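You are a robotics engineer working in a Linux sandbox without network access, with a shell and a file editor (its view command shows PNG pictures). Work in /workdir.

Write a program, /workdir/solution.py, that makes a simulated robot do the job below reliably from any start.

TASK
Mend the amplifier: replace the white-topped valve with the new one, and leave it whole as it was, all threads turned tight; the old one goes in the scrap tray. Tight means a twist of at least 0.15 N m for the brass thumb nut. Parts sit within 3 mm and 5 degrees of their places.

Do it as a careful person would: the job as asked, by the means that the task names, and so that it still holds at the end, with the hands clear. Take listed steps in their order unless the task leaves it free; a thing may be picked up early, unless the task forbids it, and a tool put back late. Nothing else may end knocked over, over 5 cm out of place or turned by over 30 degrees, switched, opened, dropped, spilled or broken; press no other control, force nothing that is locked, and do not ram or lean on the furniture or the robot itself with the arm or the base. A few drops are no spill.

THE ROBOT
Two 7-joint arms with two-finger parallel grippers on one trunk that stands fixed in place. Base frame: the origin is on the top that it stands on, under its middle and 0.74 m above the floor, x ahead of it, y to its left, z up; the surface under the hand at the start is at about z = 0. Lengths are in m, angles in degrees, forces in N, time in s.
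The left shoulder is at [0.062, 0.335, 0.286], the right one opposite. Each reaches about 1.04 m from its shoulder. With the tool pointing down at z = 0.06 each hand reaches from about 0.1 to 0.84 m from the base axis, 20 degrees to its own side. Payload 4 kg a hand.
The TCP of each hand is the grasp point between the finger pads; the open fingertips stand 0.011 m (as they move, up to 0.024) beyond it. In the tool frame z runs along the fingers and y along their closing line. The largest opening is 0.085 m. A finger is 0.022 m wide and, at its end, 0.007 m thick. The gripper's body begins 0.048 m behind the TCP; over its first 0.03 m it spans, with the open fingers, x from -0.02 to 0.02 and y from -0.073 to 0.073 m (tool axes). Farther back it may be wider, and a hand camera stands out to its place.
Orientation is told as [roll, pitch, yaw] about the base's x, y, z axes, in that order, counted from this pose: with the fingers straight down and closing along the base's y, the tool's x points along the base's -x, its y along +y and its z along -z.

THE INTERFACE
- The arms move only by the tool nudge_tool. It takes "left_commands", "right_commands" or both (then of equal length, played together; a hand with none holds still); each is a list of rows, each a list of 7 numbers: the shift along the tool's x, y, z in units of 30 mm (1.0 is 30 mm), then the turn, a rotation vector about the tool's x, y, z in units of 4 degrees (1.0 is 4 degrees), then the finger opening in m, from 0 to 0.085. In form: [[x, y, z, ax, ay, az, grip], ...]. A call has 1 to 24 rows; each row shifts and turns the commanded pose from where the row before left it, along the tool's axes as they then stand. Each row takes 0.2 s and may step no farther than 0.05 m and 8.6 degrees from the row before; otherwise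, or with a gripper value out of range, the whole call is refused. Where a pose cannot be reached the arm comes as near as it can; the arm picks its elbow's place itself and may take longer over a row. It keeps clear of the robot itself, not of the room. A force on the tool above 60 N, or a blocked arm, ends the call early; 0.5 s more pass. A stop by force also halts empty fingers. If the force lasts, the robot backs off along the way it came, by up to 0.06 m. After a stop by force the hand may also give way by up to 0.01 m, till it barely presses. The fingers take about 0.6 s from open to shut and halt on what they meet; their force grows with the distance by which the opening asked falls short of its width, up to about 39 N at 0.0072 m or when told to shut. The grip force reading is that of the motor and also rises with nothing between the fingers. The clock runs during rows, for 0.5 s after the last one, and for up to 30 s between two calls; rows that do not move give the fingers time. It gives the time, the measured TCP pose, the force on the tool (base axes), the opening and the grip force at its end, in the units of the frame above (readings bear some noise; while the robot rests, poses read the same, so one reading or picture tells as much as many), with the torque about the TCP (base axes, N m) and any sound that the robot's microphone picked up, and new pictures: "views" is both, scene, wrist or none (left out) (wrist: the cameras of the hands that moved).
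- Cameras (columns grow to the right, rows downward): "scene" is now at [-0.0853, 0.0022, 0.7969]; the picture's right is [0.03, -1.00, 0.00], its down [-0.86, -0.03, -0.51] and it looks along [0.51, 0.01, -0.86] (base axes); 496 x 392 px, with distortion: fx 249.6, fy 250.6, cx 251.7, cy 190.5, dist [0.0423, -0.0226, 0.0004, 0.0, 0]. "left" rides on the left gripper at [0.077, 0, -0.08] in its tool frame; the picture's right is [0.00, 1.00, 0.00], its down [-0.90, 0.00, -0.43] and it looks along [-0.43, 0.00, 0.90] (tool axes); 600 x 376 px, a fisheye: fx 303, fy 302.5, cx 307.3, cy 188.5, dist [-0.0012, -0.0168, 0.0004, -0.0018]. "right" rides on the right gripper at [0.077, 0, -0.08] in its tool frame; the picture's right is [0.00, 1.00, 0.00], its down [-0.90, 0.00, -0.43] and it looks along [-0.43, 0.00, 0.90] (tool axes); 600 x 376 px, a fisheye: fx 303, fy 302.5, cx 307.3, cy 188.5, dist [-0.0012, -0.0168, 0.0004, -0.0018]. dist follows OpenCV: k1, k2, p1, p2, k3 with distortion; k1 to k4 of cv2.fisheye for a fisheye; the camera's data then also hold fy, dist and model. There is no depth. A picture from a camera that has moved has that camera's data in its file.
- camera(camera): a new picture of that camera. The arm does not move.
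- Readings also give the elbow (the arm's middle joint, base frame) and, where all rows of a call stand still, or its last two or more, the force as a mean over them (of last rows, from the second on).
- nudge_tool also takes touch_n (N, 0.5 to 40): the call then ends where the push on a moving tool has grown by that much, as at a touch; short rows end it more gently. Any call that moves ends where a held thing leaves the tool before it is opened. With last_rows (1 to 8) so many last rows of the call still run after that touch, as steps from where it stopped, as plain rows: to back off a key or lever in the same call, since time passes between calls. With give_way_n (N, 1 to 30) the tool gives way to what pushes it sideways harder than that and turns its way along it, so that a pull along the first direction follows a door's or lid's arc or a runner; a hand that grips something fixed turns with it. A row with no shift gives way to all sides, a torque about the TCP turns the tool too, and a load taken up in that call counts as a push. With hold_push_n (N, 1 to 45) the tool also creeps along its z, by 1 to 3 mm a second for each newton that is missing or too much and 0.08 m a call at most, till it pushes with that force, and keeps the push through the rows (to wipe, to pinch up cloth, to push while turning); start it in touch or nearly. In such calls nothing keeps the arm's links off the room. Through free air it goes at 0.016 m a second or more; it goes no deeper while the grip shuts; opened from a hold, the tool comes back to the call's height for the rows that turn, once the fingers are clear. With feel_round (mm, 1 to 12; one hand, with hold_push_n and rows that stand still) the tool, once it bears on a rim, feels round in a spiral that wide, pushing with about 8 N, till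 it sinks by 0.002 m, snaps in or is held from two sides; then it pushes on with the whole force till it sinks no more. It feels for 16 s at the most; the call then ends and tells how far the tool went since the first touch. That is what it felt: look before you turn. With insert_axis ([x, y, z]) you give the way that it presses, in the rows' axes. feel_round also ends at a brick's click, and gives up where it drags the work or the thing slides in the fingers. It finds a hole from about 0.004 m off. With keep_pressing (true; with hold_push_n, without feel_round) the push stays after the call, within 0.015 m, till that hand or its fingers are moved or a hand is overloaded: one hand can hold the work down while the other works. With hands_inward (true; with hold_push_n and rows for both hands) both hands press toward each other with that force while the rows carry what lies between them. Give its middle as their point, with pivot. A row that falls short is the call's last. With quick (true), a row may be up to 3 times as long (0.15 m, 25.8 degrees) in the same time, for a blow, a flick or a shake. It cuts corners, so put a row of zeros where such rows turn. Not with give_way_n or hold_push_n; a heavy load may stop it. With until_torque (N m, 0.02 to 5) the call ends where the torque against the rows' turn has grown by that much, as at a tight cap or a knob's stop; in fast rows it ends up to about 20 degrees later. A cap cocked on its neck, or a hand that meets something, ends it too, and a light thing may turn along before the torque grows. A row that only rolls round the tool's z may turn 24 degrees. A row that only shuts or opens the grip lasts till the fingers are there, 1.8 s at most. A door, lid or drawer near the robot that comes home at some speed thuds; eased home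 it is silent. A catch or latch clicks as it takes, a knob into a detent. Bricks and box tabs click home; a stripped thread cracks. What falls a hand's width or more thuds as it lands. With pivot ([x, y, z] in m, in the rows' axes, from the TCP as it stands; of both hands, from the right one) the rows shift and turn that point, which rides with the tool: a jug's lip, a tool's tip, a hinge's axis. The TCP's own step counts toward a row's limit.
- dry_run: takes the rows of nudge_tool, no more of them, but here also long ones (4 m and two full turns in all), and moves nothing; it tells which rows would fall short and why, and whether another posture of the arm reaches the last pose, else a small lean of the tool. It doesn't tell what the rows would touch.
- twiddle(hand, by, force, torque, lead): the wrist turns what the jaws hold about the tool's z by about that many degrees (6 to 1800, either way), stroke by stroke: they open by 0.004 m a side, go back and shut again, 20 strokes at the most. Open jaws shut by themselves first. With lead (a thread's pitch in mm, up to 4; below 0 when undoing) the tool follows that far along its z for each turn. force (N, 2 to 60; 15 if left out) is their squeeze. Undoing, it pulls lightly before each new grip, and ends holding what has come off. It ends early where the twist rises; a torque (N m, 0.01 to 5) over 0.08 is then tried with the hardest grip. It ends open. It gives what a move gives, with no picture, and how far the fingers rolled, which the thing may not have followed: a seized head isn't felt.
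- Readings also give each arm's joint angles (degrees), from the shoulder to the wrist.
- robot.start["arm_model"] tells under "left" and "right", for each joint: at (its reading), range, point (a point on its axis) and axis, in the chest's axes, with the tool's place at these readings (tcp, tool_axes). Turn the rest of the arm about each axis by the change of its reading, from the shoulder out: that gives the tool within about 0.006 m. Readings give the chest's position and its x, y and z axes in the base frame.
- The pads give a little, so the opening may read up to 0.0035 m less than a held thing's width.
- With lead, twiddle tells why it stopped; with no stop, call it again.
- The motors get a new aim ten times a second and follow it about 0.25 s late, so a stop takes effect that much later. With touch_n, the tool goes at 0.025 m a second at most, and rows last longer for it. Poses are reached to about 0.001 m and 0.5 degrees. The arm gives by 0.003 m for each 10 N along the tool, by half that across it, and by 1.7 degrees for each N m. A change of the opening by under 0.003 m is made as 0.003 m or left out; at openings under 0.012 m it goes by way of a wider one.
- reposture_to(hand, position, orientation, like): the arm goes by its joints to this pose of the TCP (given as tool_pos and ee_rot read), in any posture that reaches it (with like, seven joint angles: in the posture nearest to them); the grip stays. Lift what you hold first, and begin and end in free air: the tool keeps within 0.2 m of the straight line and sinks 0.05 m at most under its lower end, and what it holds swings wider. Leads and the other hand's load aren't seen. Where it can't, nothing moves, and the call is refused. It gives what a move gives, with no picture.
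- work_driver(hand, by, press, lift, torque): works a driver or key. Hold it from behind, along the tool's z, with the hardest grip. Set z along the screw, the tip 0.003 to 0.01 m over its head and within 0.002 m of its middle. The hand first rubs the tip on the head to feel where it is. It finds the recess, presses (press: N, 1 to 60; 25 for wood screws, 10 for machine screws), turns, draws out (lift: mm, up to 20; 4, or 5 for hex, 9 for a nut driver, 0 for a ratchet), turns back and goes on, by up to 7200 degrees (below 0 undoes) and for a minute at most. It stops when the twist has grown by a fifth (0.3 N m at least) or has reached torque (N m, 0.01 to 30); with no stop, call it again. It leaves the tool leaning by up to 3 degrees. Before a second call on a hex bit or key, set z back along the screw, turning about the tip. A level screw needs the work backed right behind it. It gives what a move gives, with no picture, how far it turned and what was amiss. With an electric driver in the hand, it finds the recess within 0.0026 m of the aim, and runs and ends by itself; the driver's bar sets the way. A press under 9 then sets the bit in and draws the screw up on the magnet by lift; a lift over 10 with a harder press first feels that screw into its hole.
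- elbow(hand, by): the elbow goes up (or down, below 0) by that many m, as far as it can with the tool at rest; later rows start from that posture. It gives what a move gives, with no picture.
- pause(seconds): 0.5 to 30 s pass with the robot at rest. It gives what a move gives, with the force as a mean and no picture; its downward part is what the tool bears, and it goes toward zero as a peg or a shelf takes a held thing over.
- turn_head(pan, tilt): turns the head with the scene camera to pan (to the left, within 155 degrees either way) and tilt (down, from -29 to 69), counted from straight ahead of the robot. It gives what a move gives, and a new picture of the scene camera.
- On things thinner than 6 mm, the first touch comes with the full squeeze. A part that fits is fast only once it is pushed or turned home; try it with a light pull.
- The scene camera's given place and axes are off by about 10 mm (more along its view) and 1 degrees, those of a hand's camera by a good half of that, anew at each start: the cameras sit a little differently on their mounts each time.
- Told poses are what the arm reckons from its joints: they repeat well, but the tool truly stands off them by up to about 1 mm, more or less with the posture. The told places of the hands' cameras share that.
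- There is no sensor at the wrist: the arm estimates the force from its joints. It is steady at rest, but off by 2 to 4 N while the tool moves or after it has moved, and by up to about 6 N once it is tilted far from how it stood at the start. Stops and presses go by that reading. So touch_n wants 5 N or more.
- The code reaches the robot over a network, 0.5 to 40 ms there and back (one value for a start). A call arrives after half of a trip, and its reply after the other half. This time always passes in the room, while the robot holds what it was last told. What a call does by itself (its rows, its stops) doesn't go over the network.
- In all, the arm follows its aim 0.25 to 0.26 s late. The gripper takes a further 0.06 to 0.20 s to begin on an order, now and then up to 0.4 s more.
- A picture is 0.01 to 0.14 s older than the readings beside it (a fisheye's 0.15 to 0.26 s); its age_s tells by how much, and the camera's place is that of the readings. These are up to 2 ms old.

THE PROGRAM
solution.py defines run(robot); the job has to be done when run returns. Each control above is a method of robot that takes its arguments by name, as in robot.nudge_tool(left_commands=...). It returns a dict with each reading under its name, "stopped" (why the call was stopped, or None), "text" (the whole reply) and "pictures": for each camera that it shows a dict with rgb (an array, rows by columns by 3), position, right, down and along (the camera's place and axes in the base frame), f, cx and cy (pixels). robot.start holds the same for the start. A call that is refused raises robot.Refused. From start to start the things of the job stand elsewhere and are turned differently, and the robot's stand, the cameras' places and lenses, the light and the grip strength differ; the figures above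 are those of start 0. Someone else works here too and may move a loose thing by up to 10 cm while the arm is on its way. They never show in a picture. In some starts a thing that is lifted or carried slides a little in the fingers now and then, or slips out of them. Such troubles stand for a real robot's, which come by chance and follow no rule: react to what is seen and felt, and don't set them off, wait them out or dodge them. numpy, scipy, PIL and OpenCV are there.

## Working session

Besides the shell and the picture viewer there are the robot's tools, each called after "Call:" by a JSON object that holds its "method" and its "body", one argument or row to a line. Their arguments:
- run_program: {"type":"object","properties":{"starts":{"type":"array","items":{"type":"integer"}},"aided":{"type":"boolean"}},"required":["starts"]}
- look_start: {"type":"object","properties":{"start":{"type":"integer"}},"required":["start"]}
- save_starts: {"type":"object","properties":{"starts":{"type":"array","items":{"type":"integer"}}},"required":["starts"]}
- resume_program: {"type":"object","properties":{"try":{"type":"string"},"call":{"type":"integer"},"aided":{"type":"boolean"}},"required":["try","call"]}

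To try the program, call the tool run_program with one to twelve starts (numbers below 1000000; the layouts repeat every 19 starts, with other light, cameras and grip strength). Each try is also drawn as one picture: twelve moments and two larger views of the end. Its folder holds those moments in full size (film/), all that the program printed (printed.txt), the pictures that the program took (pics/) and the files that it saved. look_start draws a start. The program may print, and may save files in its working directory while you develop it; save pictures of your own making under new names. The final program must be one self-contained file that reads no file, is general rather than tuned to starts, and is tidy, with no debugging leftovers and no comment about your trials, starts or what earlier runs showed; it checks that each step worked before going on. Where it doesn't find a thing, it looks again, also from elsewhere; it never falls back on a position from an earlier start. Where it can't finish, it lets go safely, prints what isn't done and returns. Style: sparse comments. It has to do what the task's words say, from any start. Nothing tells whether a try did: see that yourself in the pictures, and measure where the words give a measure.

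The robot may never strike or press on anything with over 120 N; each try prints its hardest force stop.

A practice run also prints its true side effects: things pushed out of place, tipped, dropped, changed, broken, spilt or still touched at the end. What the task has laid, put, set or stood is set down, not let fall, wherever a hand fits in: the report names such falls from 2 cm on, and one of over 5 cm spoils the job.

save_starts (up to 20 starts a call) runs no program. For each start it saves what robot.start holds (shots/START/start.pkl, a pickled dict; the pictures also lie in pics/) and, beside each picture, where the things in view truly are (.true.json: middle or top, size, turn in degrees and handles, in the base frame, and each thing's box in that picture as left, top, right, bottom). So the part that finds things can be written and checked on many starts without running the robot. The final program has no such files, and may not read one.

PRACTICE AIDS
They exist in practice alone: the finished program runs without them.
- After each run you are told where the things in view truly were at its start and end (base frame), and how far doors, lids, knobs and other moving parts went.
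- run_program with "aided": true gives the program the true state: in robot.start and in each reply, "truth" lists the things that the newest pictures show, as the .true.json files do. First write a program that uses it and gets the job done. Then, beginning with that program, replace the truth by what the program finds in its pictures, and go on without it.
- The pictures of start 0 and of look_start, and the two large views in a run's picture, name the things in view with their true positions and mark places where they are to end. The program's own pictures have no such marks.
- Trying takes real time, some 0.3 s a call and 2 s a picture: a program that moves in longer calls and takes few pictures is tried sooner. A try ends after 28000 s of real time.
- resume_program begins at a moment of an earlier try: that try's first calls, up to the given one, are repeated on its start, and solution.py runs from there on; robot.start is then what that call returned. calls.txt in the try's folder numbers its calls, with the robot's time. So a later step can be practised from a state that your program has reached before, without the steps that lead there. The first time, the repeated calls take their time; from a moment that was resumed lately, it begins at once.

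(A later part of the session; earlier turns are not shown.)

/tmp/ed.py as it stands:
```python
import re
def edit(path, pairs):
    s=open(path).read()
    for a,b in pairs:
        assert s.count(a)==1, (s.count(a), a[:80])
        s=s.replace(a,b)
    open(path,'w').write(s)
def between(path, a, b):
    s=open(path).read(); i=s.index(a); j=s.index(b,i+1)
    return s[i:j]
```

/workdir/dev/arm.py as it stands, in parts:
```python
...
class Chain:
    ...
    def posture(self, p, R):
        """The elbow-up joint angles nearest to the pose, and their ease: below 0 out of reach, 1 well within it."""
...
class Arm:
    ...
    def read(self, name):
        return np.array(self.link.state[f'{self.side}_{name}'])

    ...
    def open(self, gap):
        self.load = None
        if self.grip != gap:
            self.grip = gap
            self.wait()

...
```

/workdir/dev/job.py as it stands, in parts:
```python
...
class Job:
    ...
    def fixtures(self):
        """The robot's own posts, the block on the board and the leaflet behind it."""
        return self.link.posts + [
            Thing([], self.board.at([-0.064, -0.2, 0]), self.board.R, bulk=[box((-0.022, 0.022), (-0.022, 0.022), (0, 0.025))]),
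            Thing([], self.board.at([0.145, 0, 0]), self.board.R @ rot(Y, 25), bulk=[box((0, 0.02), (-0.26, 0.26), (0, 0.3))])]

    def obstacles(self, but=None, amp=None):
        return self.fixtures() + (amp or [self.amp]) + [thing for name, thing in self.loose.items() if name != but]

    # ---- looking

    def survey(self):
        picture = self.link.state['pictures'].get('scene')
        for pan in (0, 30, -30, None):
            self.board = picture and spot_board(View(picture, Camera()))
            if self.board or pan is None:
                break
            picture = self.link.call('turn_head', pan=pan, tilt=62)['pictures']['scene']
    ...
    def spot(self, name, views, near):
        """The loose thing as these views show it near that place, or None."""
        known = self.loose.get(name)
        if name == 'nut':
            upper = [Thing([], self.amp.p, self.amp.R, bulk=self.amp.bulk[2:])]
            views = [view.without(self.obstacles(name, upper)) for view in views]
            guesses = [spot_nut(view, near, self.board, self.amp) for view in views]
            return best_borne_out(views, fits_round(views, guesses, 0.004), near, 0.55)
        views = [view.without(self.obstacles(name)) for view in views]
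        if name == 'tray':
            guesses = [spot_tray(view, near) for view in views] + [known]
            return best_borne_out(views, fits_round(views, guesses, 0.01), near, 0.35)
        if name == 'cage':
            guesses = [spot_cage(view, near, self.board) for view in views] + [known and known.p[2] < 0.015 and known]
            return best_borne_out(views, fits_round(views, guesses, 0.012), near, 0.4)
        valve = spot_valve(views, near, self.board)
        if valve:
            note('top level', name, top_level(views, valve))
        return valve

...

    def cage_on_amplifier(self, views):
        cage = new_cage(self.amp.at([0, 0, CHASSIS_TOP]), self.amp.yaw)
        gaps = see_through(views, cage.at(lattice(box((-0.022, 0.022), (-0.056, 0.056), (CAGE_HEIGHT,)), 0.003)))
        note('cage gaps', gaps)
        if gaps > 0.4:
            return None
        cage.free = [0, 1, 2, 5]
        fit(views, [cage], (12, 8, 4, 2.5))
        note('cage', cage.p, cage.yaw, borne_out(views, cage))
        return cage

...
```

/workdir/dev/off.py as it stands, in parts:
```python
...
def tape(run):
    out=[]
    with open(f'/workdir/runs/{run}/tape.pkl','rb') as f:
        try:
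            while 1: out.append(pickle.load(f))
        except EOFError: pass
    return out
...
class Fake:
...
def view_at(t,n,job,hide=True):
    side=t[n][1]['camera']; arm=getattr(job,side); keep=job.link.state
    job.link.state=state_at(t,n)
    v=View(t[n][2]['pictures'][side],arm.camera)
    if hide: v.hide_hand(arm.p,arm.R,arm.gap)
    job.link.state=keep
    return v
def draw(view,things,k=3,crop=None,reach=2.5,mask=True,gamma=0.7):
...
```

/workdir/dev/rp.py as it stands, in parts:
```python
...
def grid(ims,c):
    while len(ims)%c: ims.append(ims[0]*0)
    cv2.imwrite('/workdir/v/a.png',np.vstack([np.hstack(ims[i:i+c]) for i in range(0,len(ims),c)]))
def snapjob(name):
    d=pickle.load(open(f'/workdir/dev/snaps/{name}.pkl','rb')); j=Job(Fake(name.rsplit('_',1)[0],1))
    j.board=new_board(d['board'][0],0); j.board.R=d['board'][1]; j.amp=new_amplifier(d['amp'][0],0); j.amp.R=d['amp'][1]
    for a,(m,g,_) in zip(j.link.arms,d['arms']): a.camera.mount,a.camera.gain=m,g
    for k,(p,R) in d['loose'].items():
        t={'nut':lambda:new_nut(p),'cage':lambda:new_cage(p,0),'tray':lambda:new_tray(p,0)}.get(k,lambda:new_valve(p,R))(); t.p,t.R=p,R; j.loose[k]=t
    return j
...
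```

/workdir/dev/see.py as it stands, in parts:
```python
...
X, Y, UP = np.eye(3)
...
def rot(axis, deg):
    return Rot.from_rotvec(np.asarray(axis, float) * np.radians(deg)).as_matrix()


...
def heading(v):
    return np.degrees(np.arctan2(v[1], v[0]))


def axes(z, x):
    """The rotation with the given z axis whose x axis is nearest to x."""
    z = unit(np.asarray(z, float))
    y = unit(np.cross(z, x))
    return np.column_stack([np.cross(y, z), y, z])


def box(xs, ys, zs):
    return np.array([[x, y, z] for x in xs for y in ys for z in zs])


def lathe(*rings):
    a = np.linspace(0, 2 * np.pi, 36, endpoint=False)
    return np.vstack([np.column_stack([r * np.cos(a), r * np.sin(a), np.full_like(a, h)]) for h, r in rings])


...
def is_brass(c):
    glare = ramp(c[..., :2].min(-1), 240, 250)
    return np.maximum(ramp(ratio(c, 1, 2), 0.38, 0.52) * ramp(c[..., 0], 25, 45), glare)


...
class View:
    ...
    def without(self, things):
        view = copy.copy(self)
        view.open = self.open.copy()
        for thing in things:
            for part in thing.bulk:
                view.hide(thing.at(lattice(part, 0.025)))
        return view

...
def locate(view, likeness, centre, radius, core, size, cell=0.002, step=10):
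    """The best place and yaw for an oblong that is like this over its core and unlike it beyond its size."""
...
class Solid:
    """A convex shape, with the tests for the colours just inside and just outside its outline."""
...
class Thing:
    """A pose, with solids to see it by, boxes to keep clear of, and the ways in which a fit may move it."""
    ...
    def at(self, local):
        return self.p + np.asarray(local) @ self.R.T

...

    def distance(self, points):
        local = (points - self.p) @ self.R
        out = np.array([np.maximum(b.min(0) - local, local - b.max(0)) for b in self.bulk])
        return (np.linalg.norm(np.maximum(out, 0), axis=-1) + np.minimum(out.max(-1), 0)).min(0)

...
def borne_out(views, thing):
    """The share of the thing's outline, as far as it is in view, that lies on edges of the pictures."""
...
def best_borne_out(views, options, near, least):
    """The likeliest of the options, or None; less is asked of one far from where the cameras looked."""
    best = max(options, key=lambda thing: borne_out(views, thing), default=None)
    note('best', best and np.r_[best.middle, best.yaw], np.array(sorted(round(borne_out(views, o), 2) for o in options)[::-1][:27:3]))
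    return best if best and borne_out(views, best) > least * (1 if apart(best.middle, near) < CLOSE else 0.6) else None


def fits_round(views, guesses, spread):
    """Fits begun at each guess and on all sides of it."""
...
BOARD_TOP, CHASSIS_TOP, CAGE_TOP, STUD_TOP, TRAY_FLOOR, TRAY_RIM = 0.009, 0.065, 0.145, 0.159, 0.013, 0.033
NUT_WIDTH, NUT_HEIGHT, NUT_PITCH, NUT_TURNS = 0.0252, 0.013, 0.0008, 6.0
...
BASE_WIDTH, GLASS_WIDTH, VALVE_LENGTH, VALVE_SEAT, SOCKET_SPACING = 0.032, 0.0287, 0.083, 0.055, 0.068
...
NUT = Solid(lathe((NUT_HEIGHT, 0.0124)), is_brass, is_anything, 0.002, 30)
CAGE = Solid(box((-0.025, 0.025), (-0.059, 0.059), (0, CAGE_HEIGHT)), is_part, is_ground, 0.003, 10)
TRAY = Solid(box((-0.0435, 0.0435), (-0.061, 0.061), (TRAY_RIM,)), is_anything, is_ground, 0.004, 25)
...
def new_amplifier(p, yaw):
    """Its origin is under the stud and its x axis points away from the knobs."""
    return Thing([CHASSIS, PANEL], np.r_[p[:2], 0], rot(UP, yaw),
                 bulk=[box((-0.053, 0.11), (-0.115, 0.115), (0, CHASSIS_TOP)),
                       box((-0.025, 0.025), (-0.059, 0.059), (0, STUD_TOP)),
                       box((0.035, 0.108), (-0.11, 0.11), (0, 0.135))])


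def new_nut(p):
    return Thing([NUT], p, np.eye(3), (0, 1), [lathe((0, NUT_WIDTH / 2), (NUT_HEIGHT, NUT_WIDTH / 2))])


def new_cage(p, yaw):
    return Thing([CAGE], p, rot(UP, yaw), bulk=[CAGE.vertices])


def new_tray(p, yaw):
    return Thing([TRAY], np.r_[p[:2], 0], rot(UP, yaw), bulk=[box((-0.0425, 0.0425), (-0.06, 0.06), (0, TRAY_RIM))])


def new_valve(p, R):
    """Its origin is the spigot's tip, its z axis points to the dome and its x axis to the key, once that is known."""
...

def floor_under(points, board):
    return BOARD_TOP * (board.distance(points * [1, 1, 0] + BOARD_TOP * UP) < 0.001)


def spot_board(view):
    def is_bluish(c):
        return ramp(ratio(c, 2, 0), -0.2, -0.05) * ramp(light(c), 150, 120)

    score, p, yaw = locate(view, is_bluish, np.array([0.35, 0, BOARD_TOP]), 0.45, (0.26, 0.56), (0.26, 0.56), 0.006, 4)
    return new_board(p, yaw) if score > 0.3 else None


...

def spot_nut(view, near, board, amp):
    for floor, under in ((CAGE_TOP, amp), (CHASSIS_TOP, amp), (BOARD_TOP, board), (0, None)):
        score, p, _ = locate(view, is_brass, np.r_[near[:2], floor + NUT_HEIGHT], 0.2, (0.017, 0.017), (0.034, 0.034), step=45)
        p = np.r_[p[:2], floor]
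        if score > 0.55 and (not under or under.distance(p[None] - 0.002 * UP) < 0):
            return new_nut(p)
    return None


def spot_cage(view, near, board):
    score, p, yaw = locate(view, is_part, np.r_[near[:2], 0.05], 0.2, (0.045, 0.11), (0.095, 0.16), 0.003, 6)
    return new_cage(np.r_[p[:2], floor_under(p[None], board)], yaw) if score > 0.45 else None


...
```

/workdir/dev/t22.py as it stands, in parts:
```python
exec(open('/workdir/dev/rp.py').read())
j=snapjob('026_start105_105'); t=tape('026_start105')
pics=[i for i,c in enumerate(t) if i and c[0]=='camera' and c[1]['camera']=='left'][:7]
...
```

View /workdir/v/a.png

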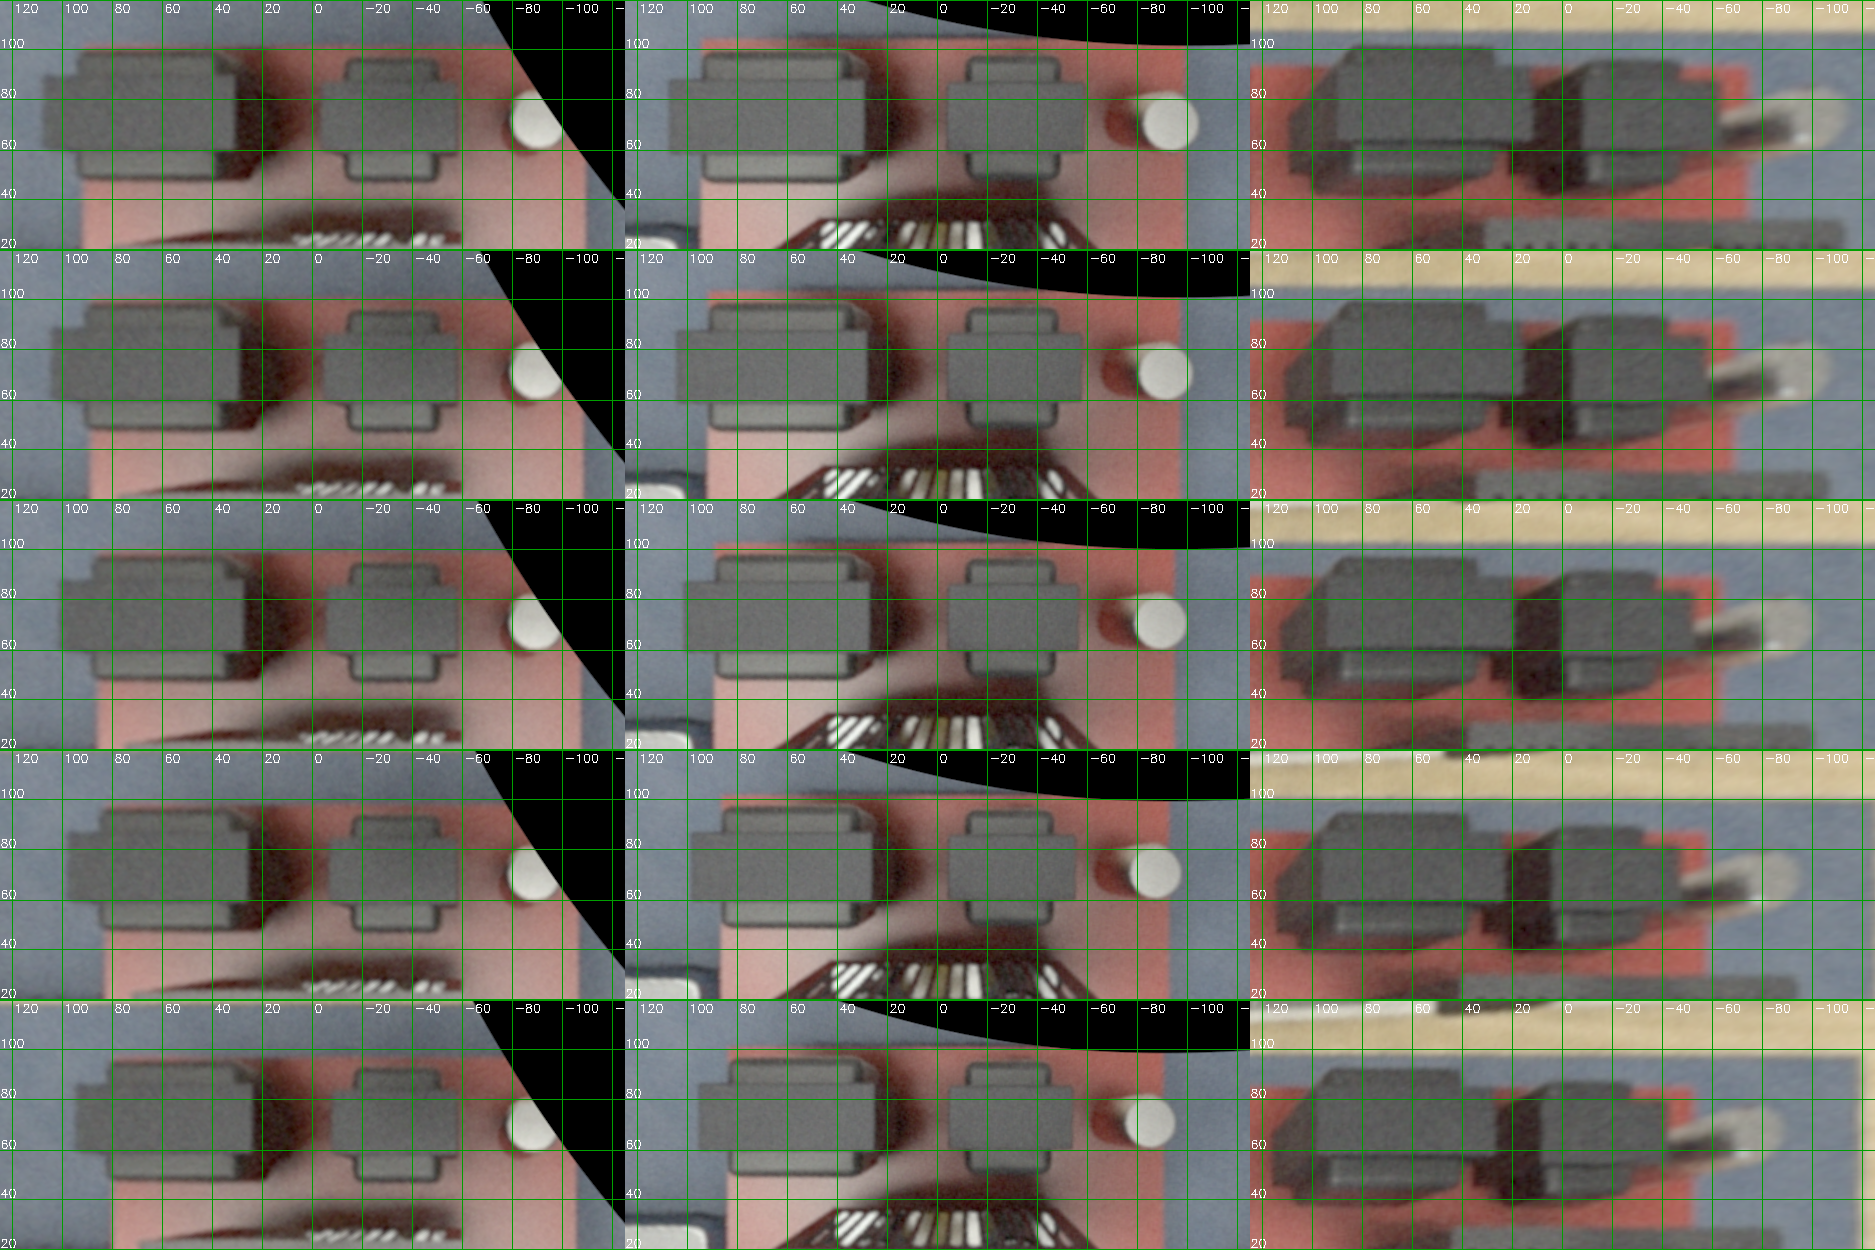

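```bash
cd /workdir; cat > dev/t23.py <<'E'
exec(open('/workdir/dev/rp.py').read())
for run in ('026_start105','026_start100','026_start108'):
  j=Job(Fake(run,1)); print(j.left.chain.shoulder,j.right.chain.shoulder)
  for x,z in ((0.33,0.25),(0.36,0.25),(0.36,0.22),(0.38,0.27)):
    c=np.array([x,0,z])
    for arm in j.link.arms:
        s=-np.sign(arm.chain.shoulder[1])
        out=[]
        for tilt in (90,80):
          for xd in (UP,X,-X):
            zz=s*Y*np.sin(np.radians(tilt))-UP*np.cos(np.radians(tilt)); R=axes(zz,xd)
            for back in (0.02,0.07):
                q,e=arm.chain.posture(c-back*zz,R); out.append(f'{e:.1f}')
            out.append(f'{np.round(q).astype(int)}|') if tilt==90 else 0
        print(x,z,arm.side,*out)
E
python dev/t23.py
```

```text
[0.0594 0.3355 0.2858] [ 0.0611 -0.3351  0.2858]
0.33 0.25 left -0.1 -0.1 [  -9   49    0  139  -81   89 -172]| 0.3 0.4 [ -9  49   0 139 -81  89  98]| 0.3 0.4 [ -9  49   0 139 -81  89 -82]| -0.3 -0.2 0.3 0.4 0.3 0.4
0.33 0.25 right -0.1 -0.1 [  -9   49    0  139  -81   89 -172]| 0.3 0.4 [ -9  49   0 139 -81  89  98]| 0.3 0.4 [ -9  49   0 139 -81  89 -82]| -0.3 -0.2 0.2 0.3 0.2 0.3
0.36 0.25 left -0.3 -0.3 [  -8   49    0  134  -82   90 -178]| 1.0 1.0 [ -8  49   0 134 -82  90  92]| 1.0 1.0 [ -8  49   0 134 -82  90 -88]| -0.1 -0.1 1.0 1.0 1.0 1.0
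0.36 0.25 right -0.3 -0.3 [  -8   49    0  134  -82   90 -178]| 1.0 1.0 [ -8  49   0 134 -82  90  92]| 1.0 1.0 [ -8  49   0 134 -82  90 -88]| -0.1 -0.1 1.0 1.0 1.0 1.0
0.36 0.22 left -0.1 -0.1 [  -8   54    0  133  -82   89 -173]| 1.0 1.0 [ -8  54   0 133 -82  89  97]| 1.0 1.0 [ -8  54   0 133 -82  89 -83]| -0.3 -0.2 1.0 1.0 1.0 1.0
0.36 0.22 right -0.1 -0.1 [  -8   54    0  133  -82   89 -173]| 1.0 1.0 [ -8  54   0 133 -82  89  97]| 1.0 1.0 [ -8  54   0 133 -82  89 -83]| -0.3 -0.2 1.0 1.0 1.0 1.0
0.38 0.27 left -0.2 -0.2 [ -8  45   0 130 -82  91 175]| 1.0 1.0 [ -8  45   0 130 -82  91  85]| 1.0 1.0 [ -8  45   0 130 -82  91 -95]| 0.1 0.1 1.0 1.0 1.0 1.0
0.38 0.27 right -0.2 -0.2 [ -8  45   0 131 -82  91 176]| 1.0 1.0 [ -8  45   0 131 -82  91  86]| 1.0 1.0 [ -8  45   0 131 -82  91 -94]| 0.1 0.1 1.0 1.0 1.0 1.0
[0.0617 0.3351 0.2858] [ 0.0569 -0.3342  0.2858]
0.33 0.25 left -0.1 -0.1 [  -9   49    0  139  -81   89 -172]| 0.3 0.4 [ -9  49   0 139 -81  89  98]| 0.3 0.4 [ -9  49   0 139 -81  89 -82]| -0.3 -0.2 0.2 0.3 0.2 0.3
0.33 0.25 right -0.1 -0.1 [  -9   49    0  138  -81   89 -173]| 0.4 0.5 [ -9  49   0 138 -81  89  97]| 0.4 0.5 [ -9  49   0 138 -81  89 -83]| -0.2 -0.2 0.4 0.4 0.4 0.4
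0.36 0.25 left -0.3 -0.3 [  -8   49    0  134  -82   90 -177]| 1.0 1.0 [ -8  49   0 134 -82  90  93]| 1.0 1.0 [ -8  49   0 134 -82  90 -87]| -0.1 -0.1 1.0 1.0 1.0 1.0
0.36 0.25 right -0.3 -0.3 [  -9   49    0  133  -82   90 -178]| 1.0 1.0 [ -9  49   0 133 -82  90  92]| 1.0 1.0 [ -9  49   0 133 -82  90 -88]| -0.1 -0.0 1.0 1.0 1.0 1.0
0.36 0.22 left -0.1 -0.1 [  -8   54    0  133  -82   89 -173]| 1.0 1.0 [ -8  54   0 133 -82  89  97]| 1.0 1.0 [ -8  54   0 133 -82  89 -83]| -0.3 -0.2 1.0 1.0 1.0 1.0
0.36 0.22 right -0.1 -0.2 [  -9   54    0  132  -82   89 -174]| 1.0 1.0 [ -9  54   0 132 -82  89  96]| 1.0 1.0 [ -9  54   0 132 -82  89 -84]| -0.3 -0.2 1.0 1.0 1.0 1.0
0.38 0.27 left -0.2 -0.2 [ -8  45   0 131 -82  91 176]| 1.0 1.0 [ -8  45   0 131 -82  91  86]| 1.0 1.0 [ -8  45   0 131 -82  91 -94]| 0.1 0.1 1.0 1.0 1.0 1.0
0.38 0.27 right -0.2 -0.2 [ -8  45   0 130 -82  91 175]| 1.0 1.0 [ -8  45   0 130 -82  91  85]| 1.0 1.0 [ -8  45   0 130 -82  91 -95]| 0.1 0.1 1.0 1.0 1.0 1.0
[0.0629 0.3344 0.2858] [ 0.0626 -0.3347  0.2858]
0.33 0.25 left -0.1 -0.1 [ -10   49    0  140  -81   89 -171]| 0.2 0.3 [-10  49   0 140 -81  89  99]| 0.2 0.3 [-10  49   0 140 -81  89 -81]| -0.3 -0.2 0.2 0.3 0.2 0.3
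0.33 0.25 right -0.1 -0.1 [ -10   49    0  139  -81   89 -171]| 0.2 0.3 [-10  49   0 139 -81  89  99]| 0.2 0.3 [-10  49   0 139 -81  89 -81]| -0.3 -0.2 0.2 0.3 0.2 0.3
0.36 0.25 left -0.2 -0.3 [  -9   49    0  134  -81   90 -177]| 1.0 1.0 [ -9  49   0 134 -81  90  93]| 1.0 1.0 [ -9  49   0 134 -81  90 -87]| -0.1 -0.1 1.0 1.0 1.0 1.0
0.36 0.25 right -0.2 -0.3 [  -9   49    0  134  -81   90 -177]| 1.0 1.0 [ -9  49   0 134 -81  90  93]| 1.0 1.0 [ -9  49   0 134 -81  90 -87]| -0.1 -0.1 1.0 1.0 1.0 1.0
0.36 0.22 left -0.1 -0.1 [  -9   54    0  133  -81   89 -173]| 1.0 1.0 [ -9  54   0 133 -81  89  97]| 1.0 1.0 [ -9  54   0 133 -81  89 -83]| -0.3 -0.2 0.9 1.0 0.9 1.0
0.36 0.22 right -0.1 -0.1 [  -9   54    0  133  -82   89 -173]| 1.0 1.0 [ -9  54   0 133 -82  89  97]| 1.0 1.0 [ -9  54   0 133 -82  89 -83]| -0.3 -0.2 0.9 1.0 0.9 1.0
0.38 0.27 left -0.2 -0.2 [ -8  45   0 131 -82  91 176]| 1.0 1.0 [ -8  45   0 131 -82  91  86]| 1.0 1.0 [ -8  45   0 131 -82  91 -94]| 0.1 0.1 1.0 1.0 1.0 1.0
0.38 0.27 right -0.2 -0.2 [ -8  45   0 131 -82  91 176]| 1.0 1.0 [ -8  45   0 131 -82  91  86]| 1.0 1.0 [ -8  45   0 131 -82  91 -94]| 0.1 0.1 1.0 1.0 1.0 1.0
```

```bash
cd /workdir; cp dev/see.py dev/hist/see_048.py; cp dev/job.py dev/hist/job_048.py; cp dev/arm.py dev/hist/arm_048.py; cat > /tmp/e1.py <<'E'
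exec(open('/tmp/ed.py').read())
S='/workdir/dev/see.py'; J='/workdir/dev/job.py'; A='/workdir/dev/arm.py'
edit(S,[
("""    def distance(self, points):
        local = (points - self.p) @ self.R
        out =""","""    def above(self, z):
        \"\"\"What of an upright thing is higher than z.\"\"\"
        cut = [-np.inf, -np.inf, z - self.p[2]]
        return Thing([], self.p, self.R, bulk=[np.maximum(part, cut) for part in self.bulk if part[:, 2].max() > cut[2]])

    def distance(self, points):
        local = (points - self.p) @ self.R
        out ="""),
("CAGE = Solid(","NUT_BODY = Solid(lathe((0, NUT_WIDTH / 2), (NUT_HEIGHT, NUT_WIDTH / 2)), is_brass, lambda c: 1 - is_brass(c), 0.002)\nCAGE = Solid("),
(between(S,"                 bulk=[box((-0.053, 0.11)","def new_cage"),
"""                 bulk=[box((-0.053, 0.11), (-0.115, 0.115), (0, CHASSIS_TOP)),
                       box((-0.003, 0.003), (-0.003, 0.003), (0, STUD_TOP)),
                       box((-0.016, 0.016), (-0.05, 0.05), (0, VALVE_SEAT + VALVE_LENGTH)),
                       box((0.047, 0.097), (0.024, 0.096), (0, 0.124)),
                       box((0.047, 0.097), (-0.059, -0.003), (0, 0.11)),
                       box((0.06, 0.082), (-0.101, -0.079), (0, 0.114))])


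def new_nut(p):
    return Thing([NUT], p, np.eye(3), (0, 1), [NUT_BODY.vertices])


def nut_on_rim(p, yaw):
    R = axes(rot(UP, yaw) @ X, UP)
    return Thing([NUT_BODY], p + NUT_WIDTH / 2 * UP - NUT_HEIGHT / 2 * R[:, 2], R, bulk=[NUT_BODY.vertices])


"""),
(between(S,"def floor_under","def spot_board"),
"""def floor_under(points, *things):
    \"\"\"The height of the upright things' tops, or of the bench, at each point's place.\"\"\"
    tops = [np.zeros(len(points))]
    for thing in things:
        local = (points - thing.p) @ thing.R
        for low, high in ((part.min(0), part.max(0)) for part in thing.bulk):
            tops.append((thing.p[2] + high[2]) * np.all(((local > low - 0.001) & (local < high + 0.001))[:, :2], axis=1))
    return np.max(tops, 0)


"""),
(between(S,"def spot_nut","def spot_cage"),
"""def spot_nut(views, near, supports):
    \"\"\"Fits it flat and on its rim, at each height where something is there to bear it.\"\"\"
    best = 0.0, None, views
    for floor in {0.0} | {thing.p[2] + part[:, 2].max() for thing in supports for part in thing.bulk}:
        clear = [view.without([thing.above(floor + NUT_HEIGHT) for thing in supports]) for view in views]
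        for view in clear:
            score, p, _ = locate(view, is_brass, np.r_[near[:2], floor + NUT_HEIGHT], 0.2, (0.014, 0.014), (0.034, 0.034), step=180)
            p = np.r_[p[:2], floor]
            if score > 0.5 and floor in floor_under(p + box((-0.005, 0.005), (-0.005, 0.005), (0,)), *supports):
                for nut in fits_round(clear, [new_nut(p)] + [nut_on_rim(p, yaw) for yaw in (0, 60, 120)], 0.004):
                    best = max(best, (borne_out(clear, nut), nut, clear), key=lambda option: option[0])
    return best[1] and best_borne_out(best[2], [best[1]], near, 0.55)


"""),
])
edit(J,[
(between(J,"    def obstacles(self","    # ---- looking"),
"""    def supports(self):
        \"\"\"The board, the amplifier and, unless it stands aside, the cage on it.\"\"\"
        return [self.board, self.amp] + [self.seated_cage()] * ('cage' not in self.loose)

    def obstacles(self, but=None):
        return self.fixtures() + self.supports()[1:] + [thing for name, thing in self.loose.items() if name != but]

"""),
(between(J,"        if name == 'nut':\n            upper","        views = [view.without(self.obstacles(name)) for view in views]"),
"""        if name == 'nut':
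            others = self.fixtures() + [thing for other, thing in self.loose.items() if other != name]
            return spot_nut([view.without(others) for view in views], near, self.supports())
"""),
("    def cage_on_amplifier(self, views):\n        cage = new_cage(self.amp.at([0, 0, CHASSIS_TOP]), self.amp.yaw)\n",
 "    def seated_cage(self):\n        return new_cage(self.amp.at([0, 0, CHASSIS_TOP]), self.amp.yaw)\n\n    def cage_on_amplifier(self, views):\n        cage = self.seated_cage()\n"),
("                cage = new_cage(self.amp.at([0, 0, CHASSIS_TOP]), self.amp.yaw)\n","                cage = self.seated_cage()\n"),
])
E
python /tmp/e1.py; cat > dev/t24.py <<'E'
exec(open('/workdir/dev/rp.py').read())
import time
j=snapjob('026_start105_105'); ims=[]
for r in range(36,48):
    run=f'{r:03d}_start105'; t=tape(run); tr=open(f'/workdir/runs/{run}/printed.txt').read().split('\n')[1]
    c=np.array(eval(tr[4:tr.index(']')+1]))
    pics=[i for i,x in enumerate(t) if i and x[0]=='camera'][2:]
    vs=[view_at(t,p,j) for p in pics]
    for pair in (vs[:2],vs[2:]):
        t0=time.time(); out=[]; note=lambda *a:out.append(a[-1])
        nut=j.spot('nut',pair,c)
        print(r,tr,'|',nut and (np.round(1000*(nut.middle-c),1),round(nut.R[2,2],2),round(heading(nut.R[:,2]))),out,round(time.time()-t0,1))
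        ims+=[cv2.resize(draw(v,[nut] if nut else [],k=3,crop=(c,40)),(200,200)) for v in pair]
grid(ims,8)
E
python dev/t24.py
```

```text
36 nut [0.279, 0.004, 0.152] -102.0 180 | None [array([0.42])] 1.0
36 nut [0.279, 0.004, 0.152] -102.0 180 | None [array([0.42])] 1.0
37 nut [0.281, 0.025, 0.152] 91.0 0 | (array([ 1. ,  0.2, -0.5]), np.float64(1.0), 0) [array([0.59])] 1.0
37 nut [0.281, 0.025, 0.152] 91.0 0 | None [array([0.5])] 1.0
38 nut [0.282, 0.009, 0.152] 109.0 0 | (array([ 1.6, -0.1, -0.5]), np.float64(1.0), 0) [array([0.63])] 1.0
38 nut [0.282, 0.009, 0.152] 109.0 0 | None [array([0.4])] 1.0
39 nut [0.289, -0.003, 0.152] 102.0 0 | (array([ 1.4,  0.2, -0.5]), np.float64(1.0), 0) [array([0.55])] 1.2
39 nut [0.289, -0.003, 0.152] 102.0 0 | None [array([0.45])] 1.2
40 nut [0.308, -0.094, 0.016] -89.0 180 | (array([ 0.7, -0.1, -0.5]), np.float64(1.0), 0) [array([1.])] 1.0
40 nut [0.308, -0.094, 0.016] -89.0 180 | None [array([0.43])] 0.7
41 nut [0.302, -0.046, 0.072] 79.0 0 | (array([ 0.7, -0.3, -0.5]), np.float64(1.0), 0) [array([1.])] 1.0
41 nut [0.302, -0.046, 0.072] 79.0 0 | (array([ 0.9, -0.1, -0.5]), np.float64(1.0), 0) [array([0.55])] 1.0
42 nut [0.312, -0.066, 0.072] 66.0 0 | (array([ 0.1, -0.3, -0.5]), np.float64(1.0), 0) [array([1.01])] 1.2
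42 nut [0.312, -0.066, 0.072] 66.0 0 | None [array([0.5])] 0.7
43 nut [0.326, -0.289, 0.007] -149.0 180 | (array([-0.4,  0.7,  5.6]), np.float64(0.0), 0) [array([0.61])] 1.0
43 nut [0.326, -0.289, 0.007] -149.0 180 | (array([-0.8,  1.1,  5.6]), np.float64(0.0), 119) [array([0.57])] 1.0
44 nut [0.345, -0.139, 0.016] 30.0 0 | (array([ 0.1, -0.4, -0.5]), np.float64(1.0), 0) [array([1.])] 1.3
44 nut [0.345, -0.139, 0.016] 30.0 0 | None [array([0.5])] 0.7
45 nut [0.271, 0.04, 0.156] 124.0 0 | None [array([0.5])] 1.6
45 nut [0.271, 0.04, 0.156] 124.0 0 | None [array([0.45])] 1.3
46 nut [0.302, -0.005, 0.078] 89.0 90 | None [array([0.37])] 1.0
46 nut [0.302, -0.005, 0.078] 89.0 90 | None [array([0.49])] 0.7
47 nut [0.278, -0.035, 0.072] 73.0 0 | (array([ 0.9, -0.8, -0.5]), np.float64(1.0), 0) [array([1.])] 1.2
47 nut [0.278, -0.035, 0.072] 73.0 0 | (array([ 0.7, -0.4, -0.5]), np.float64(1.0), 0) [array([0.57])] 1.2
```

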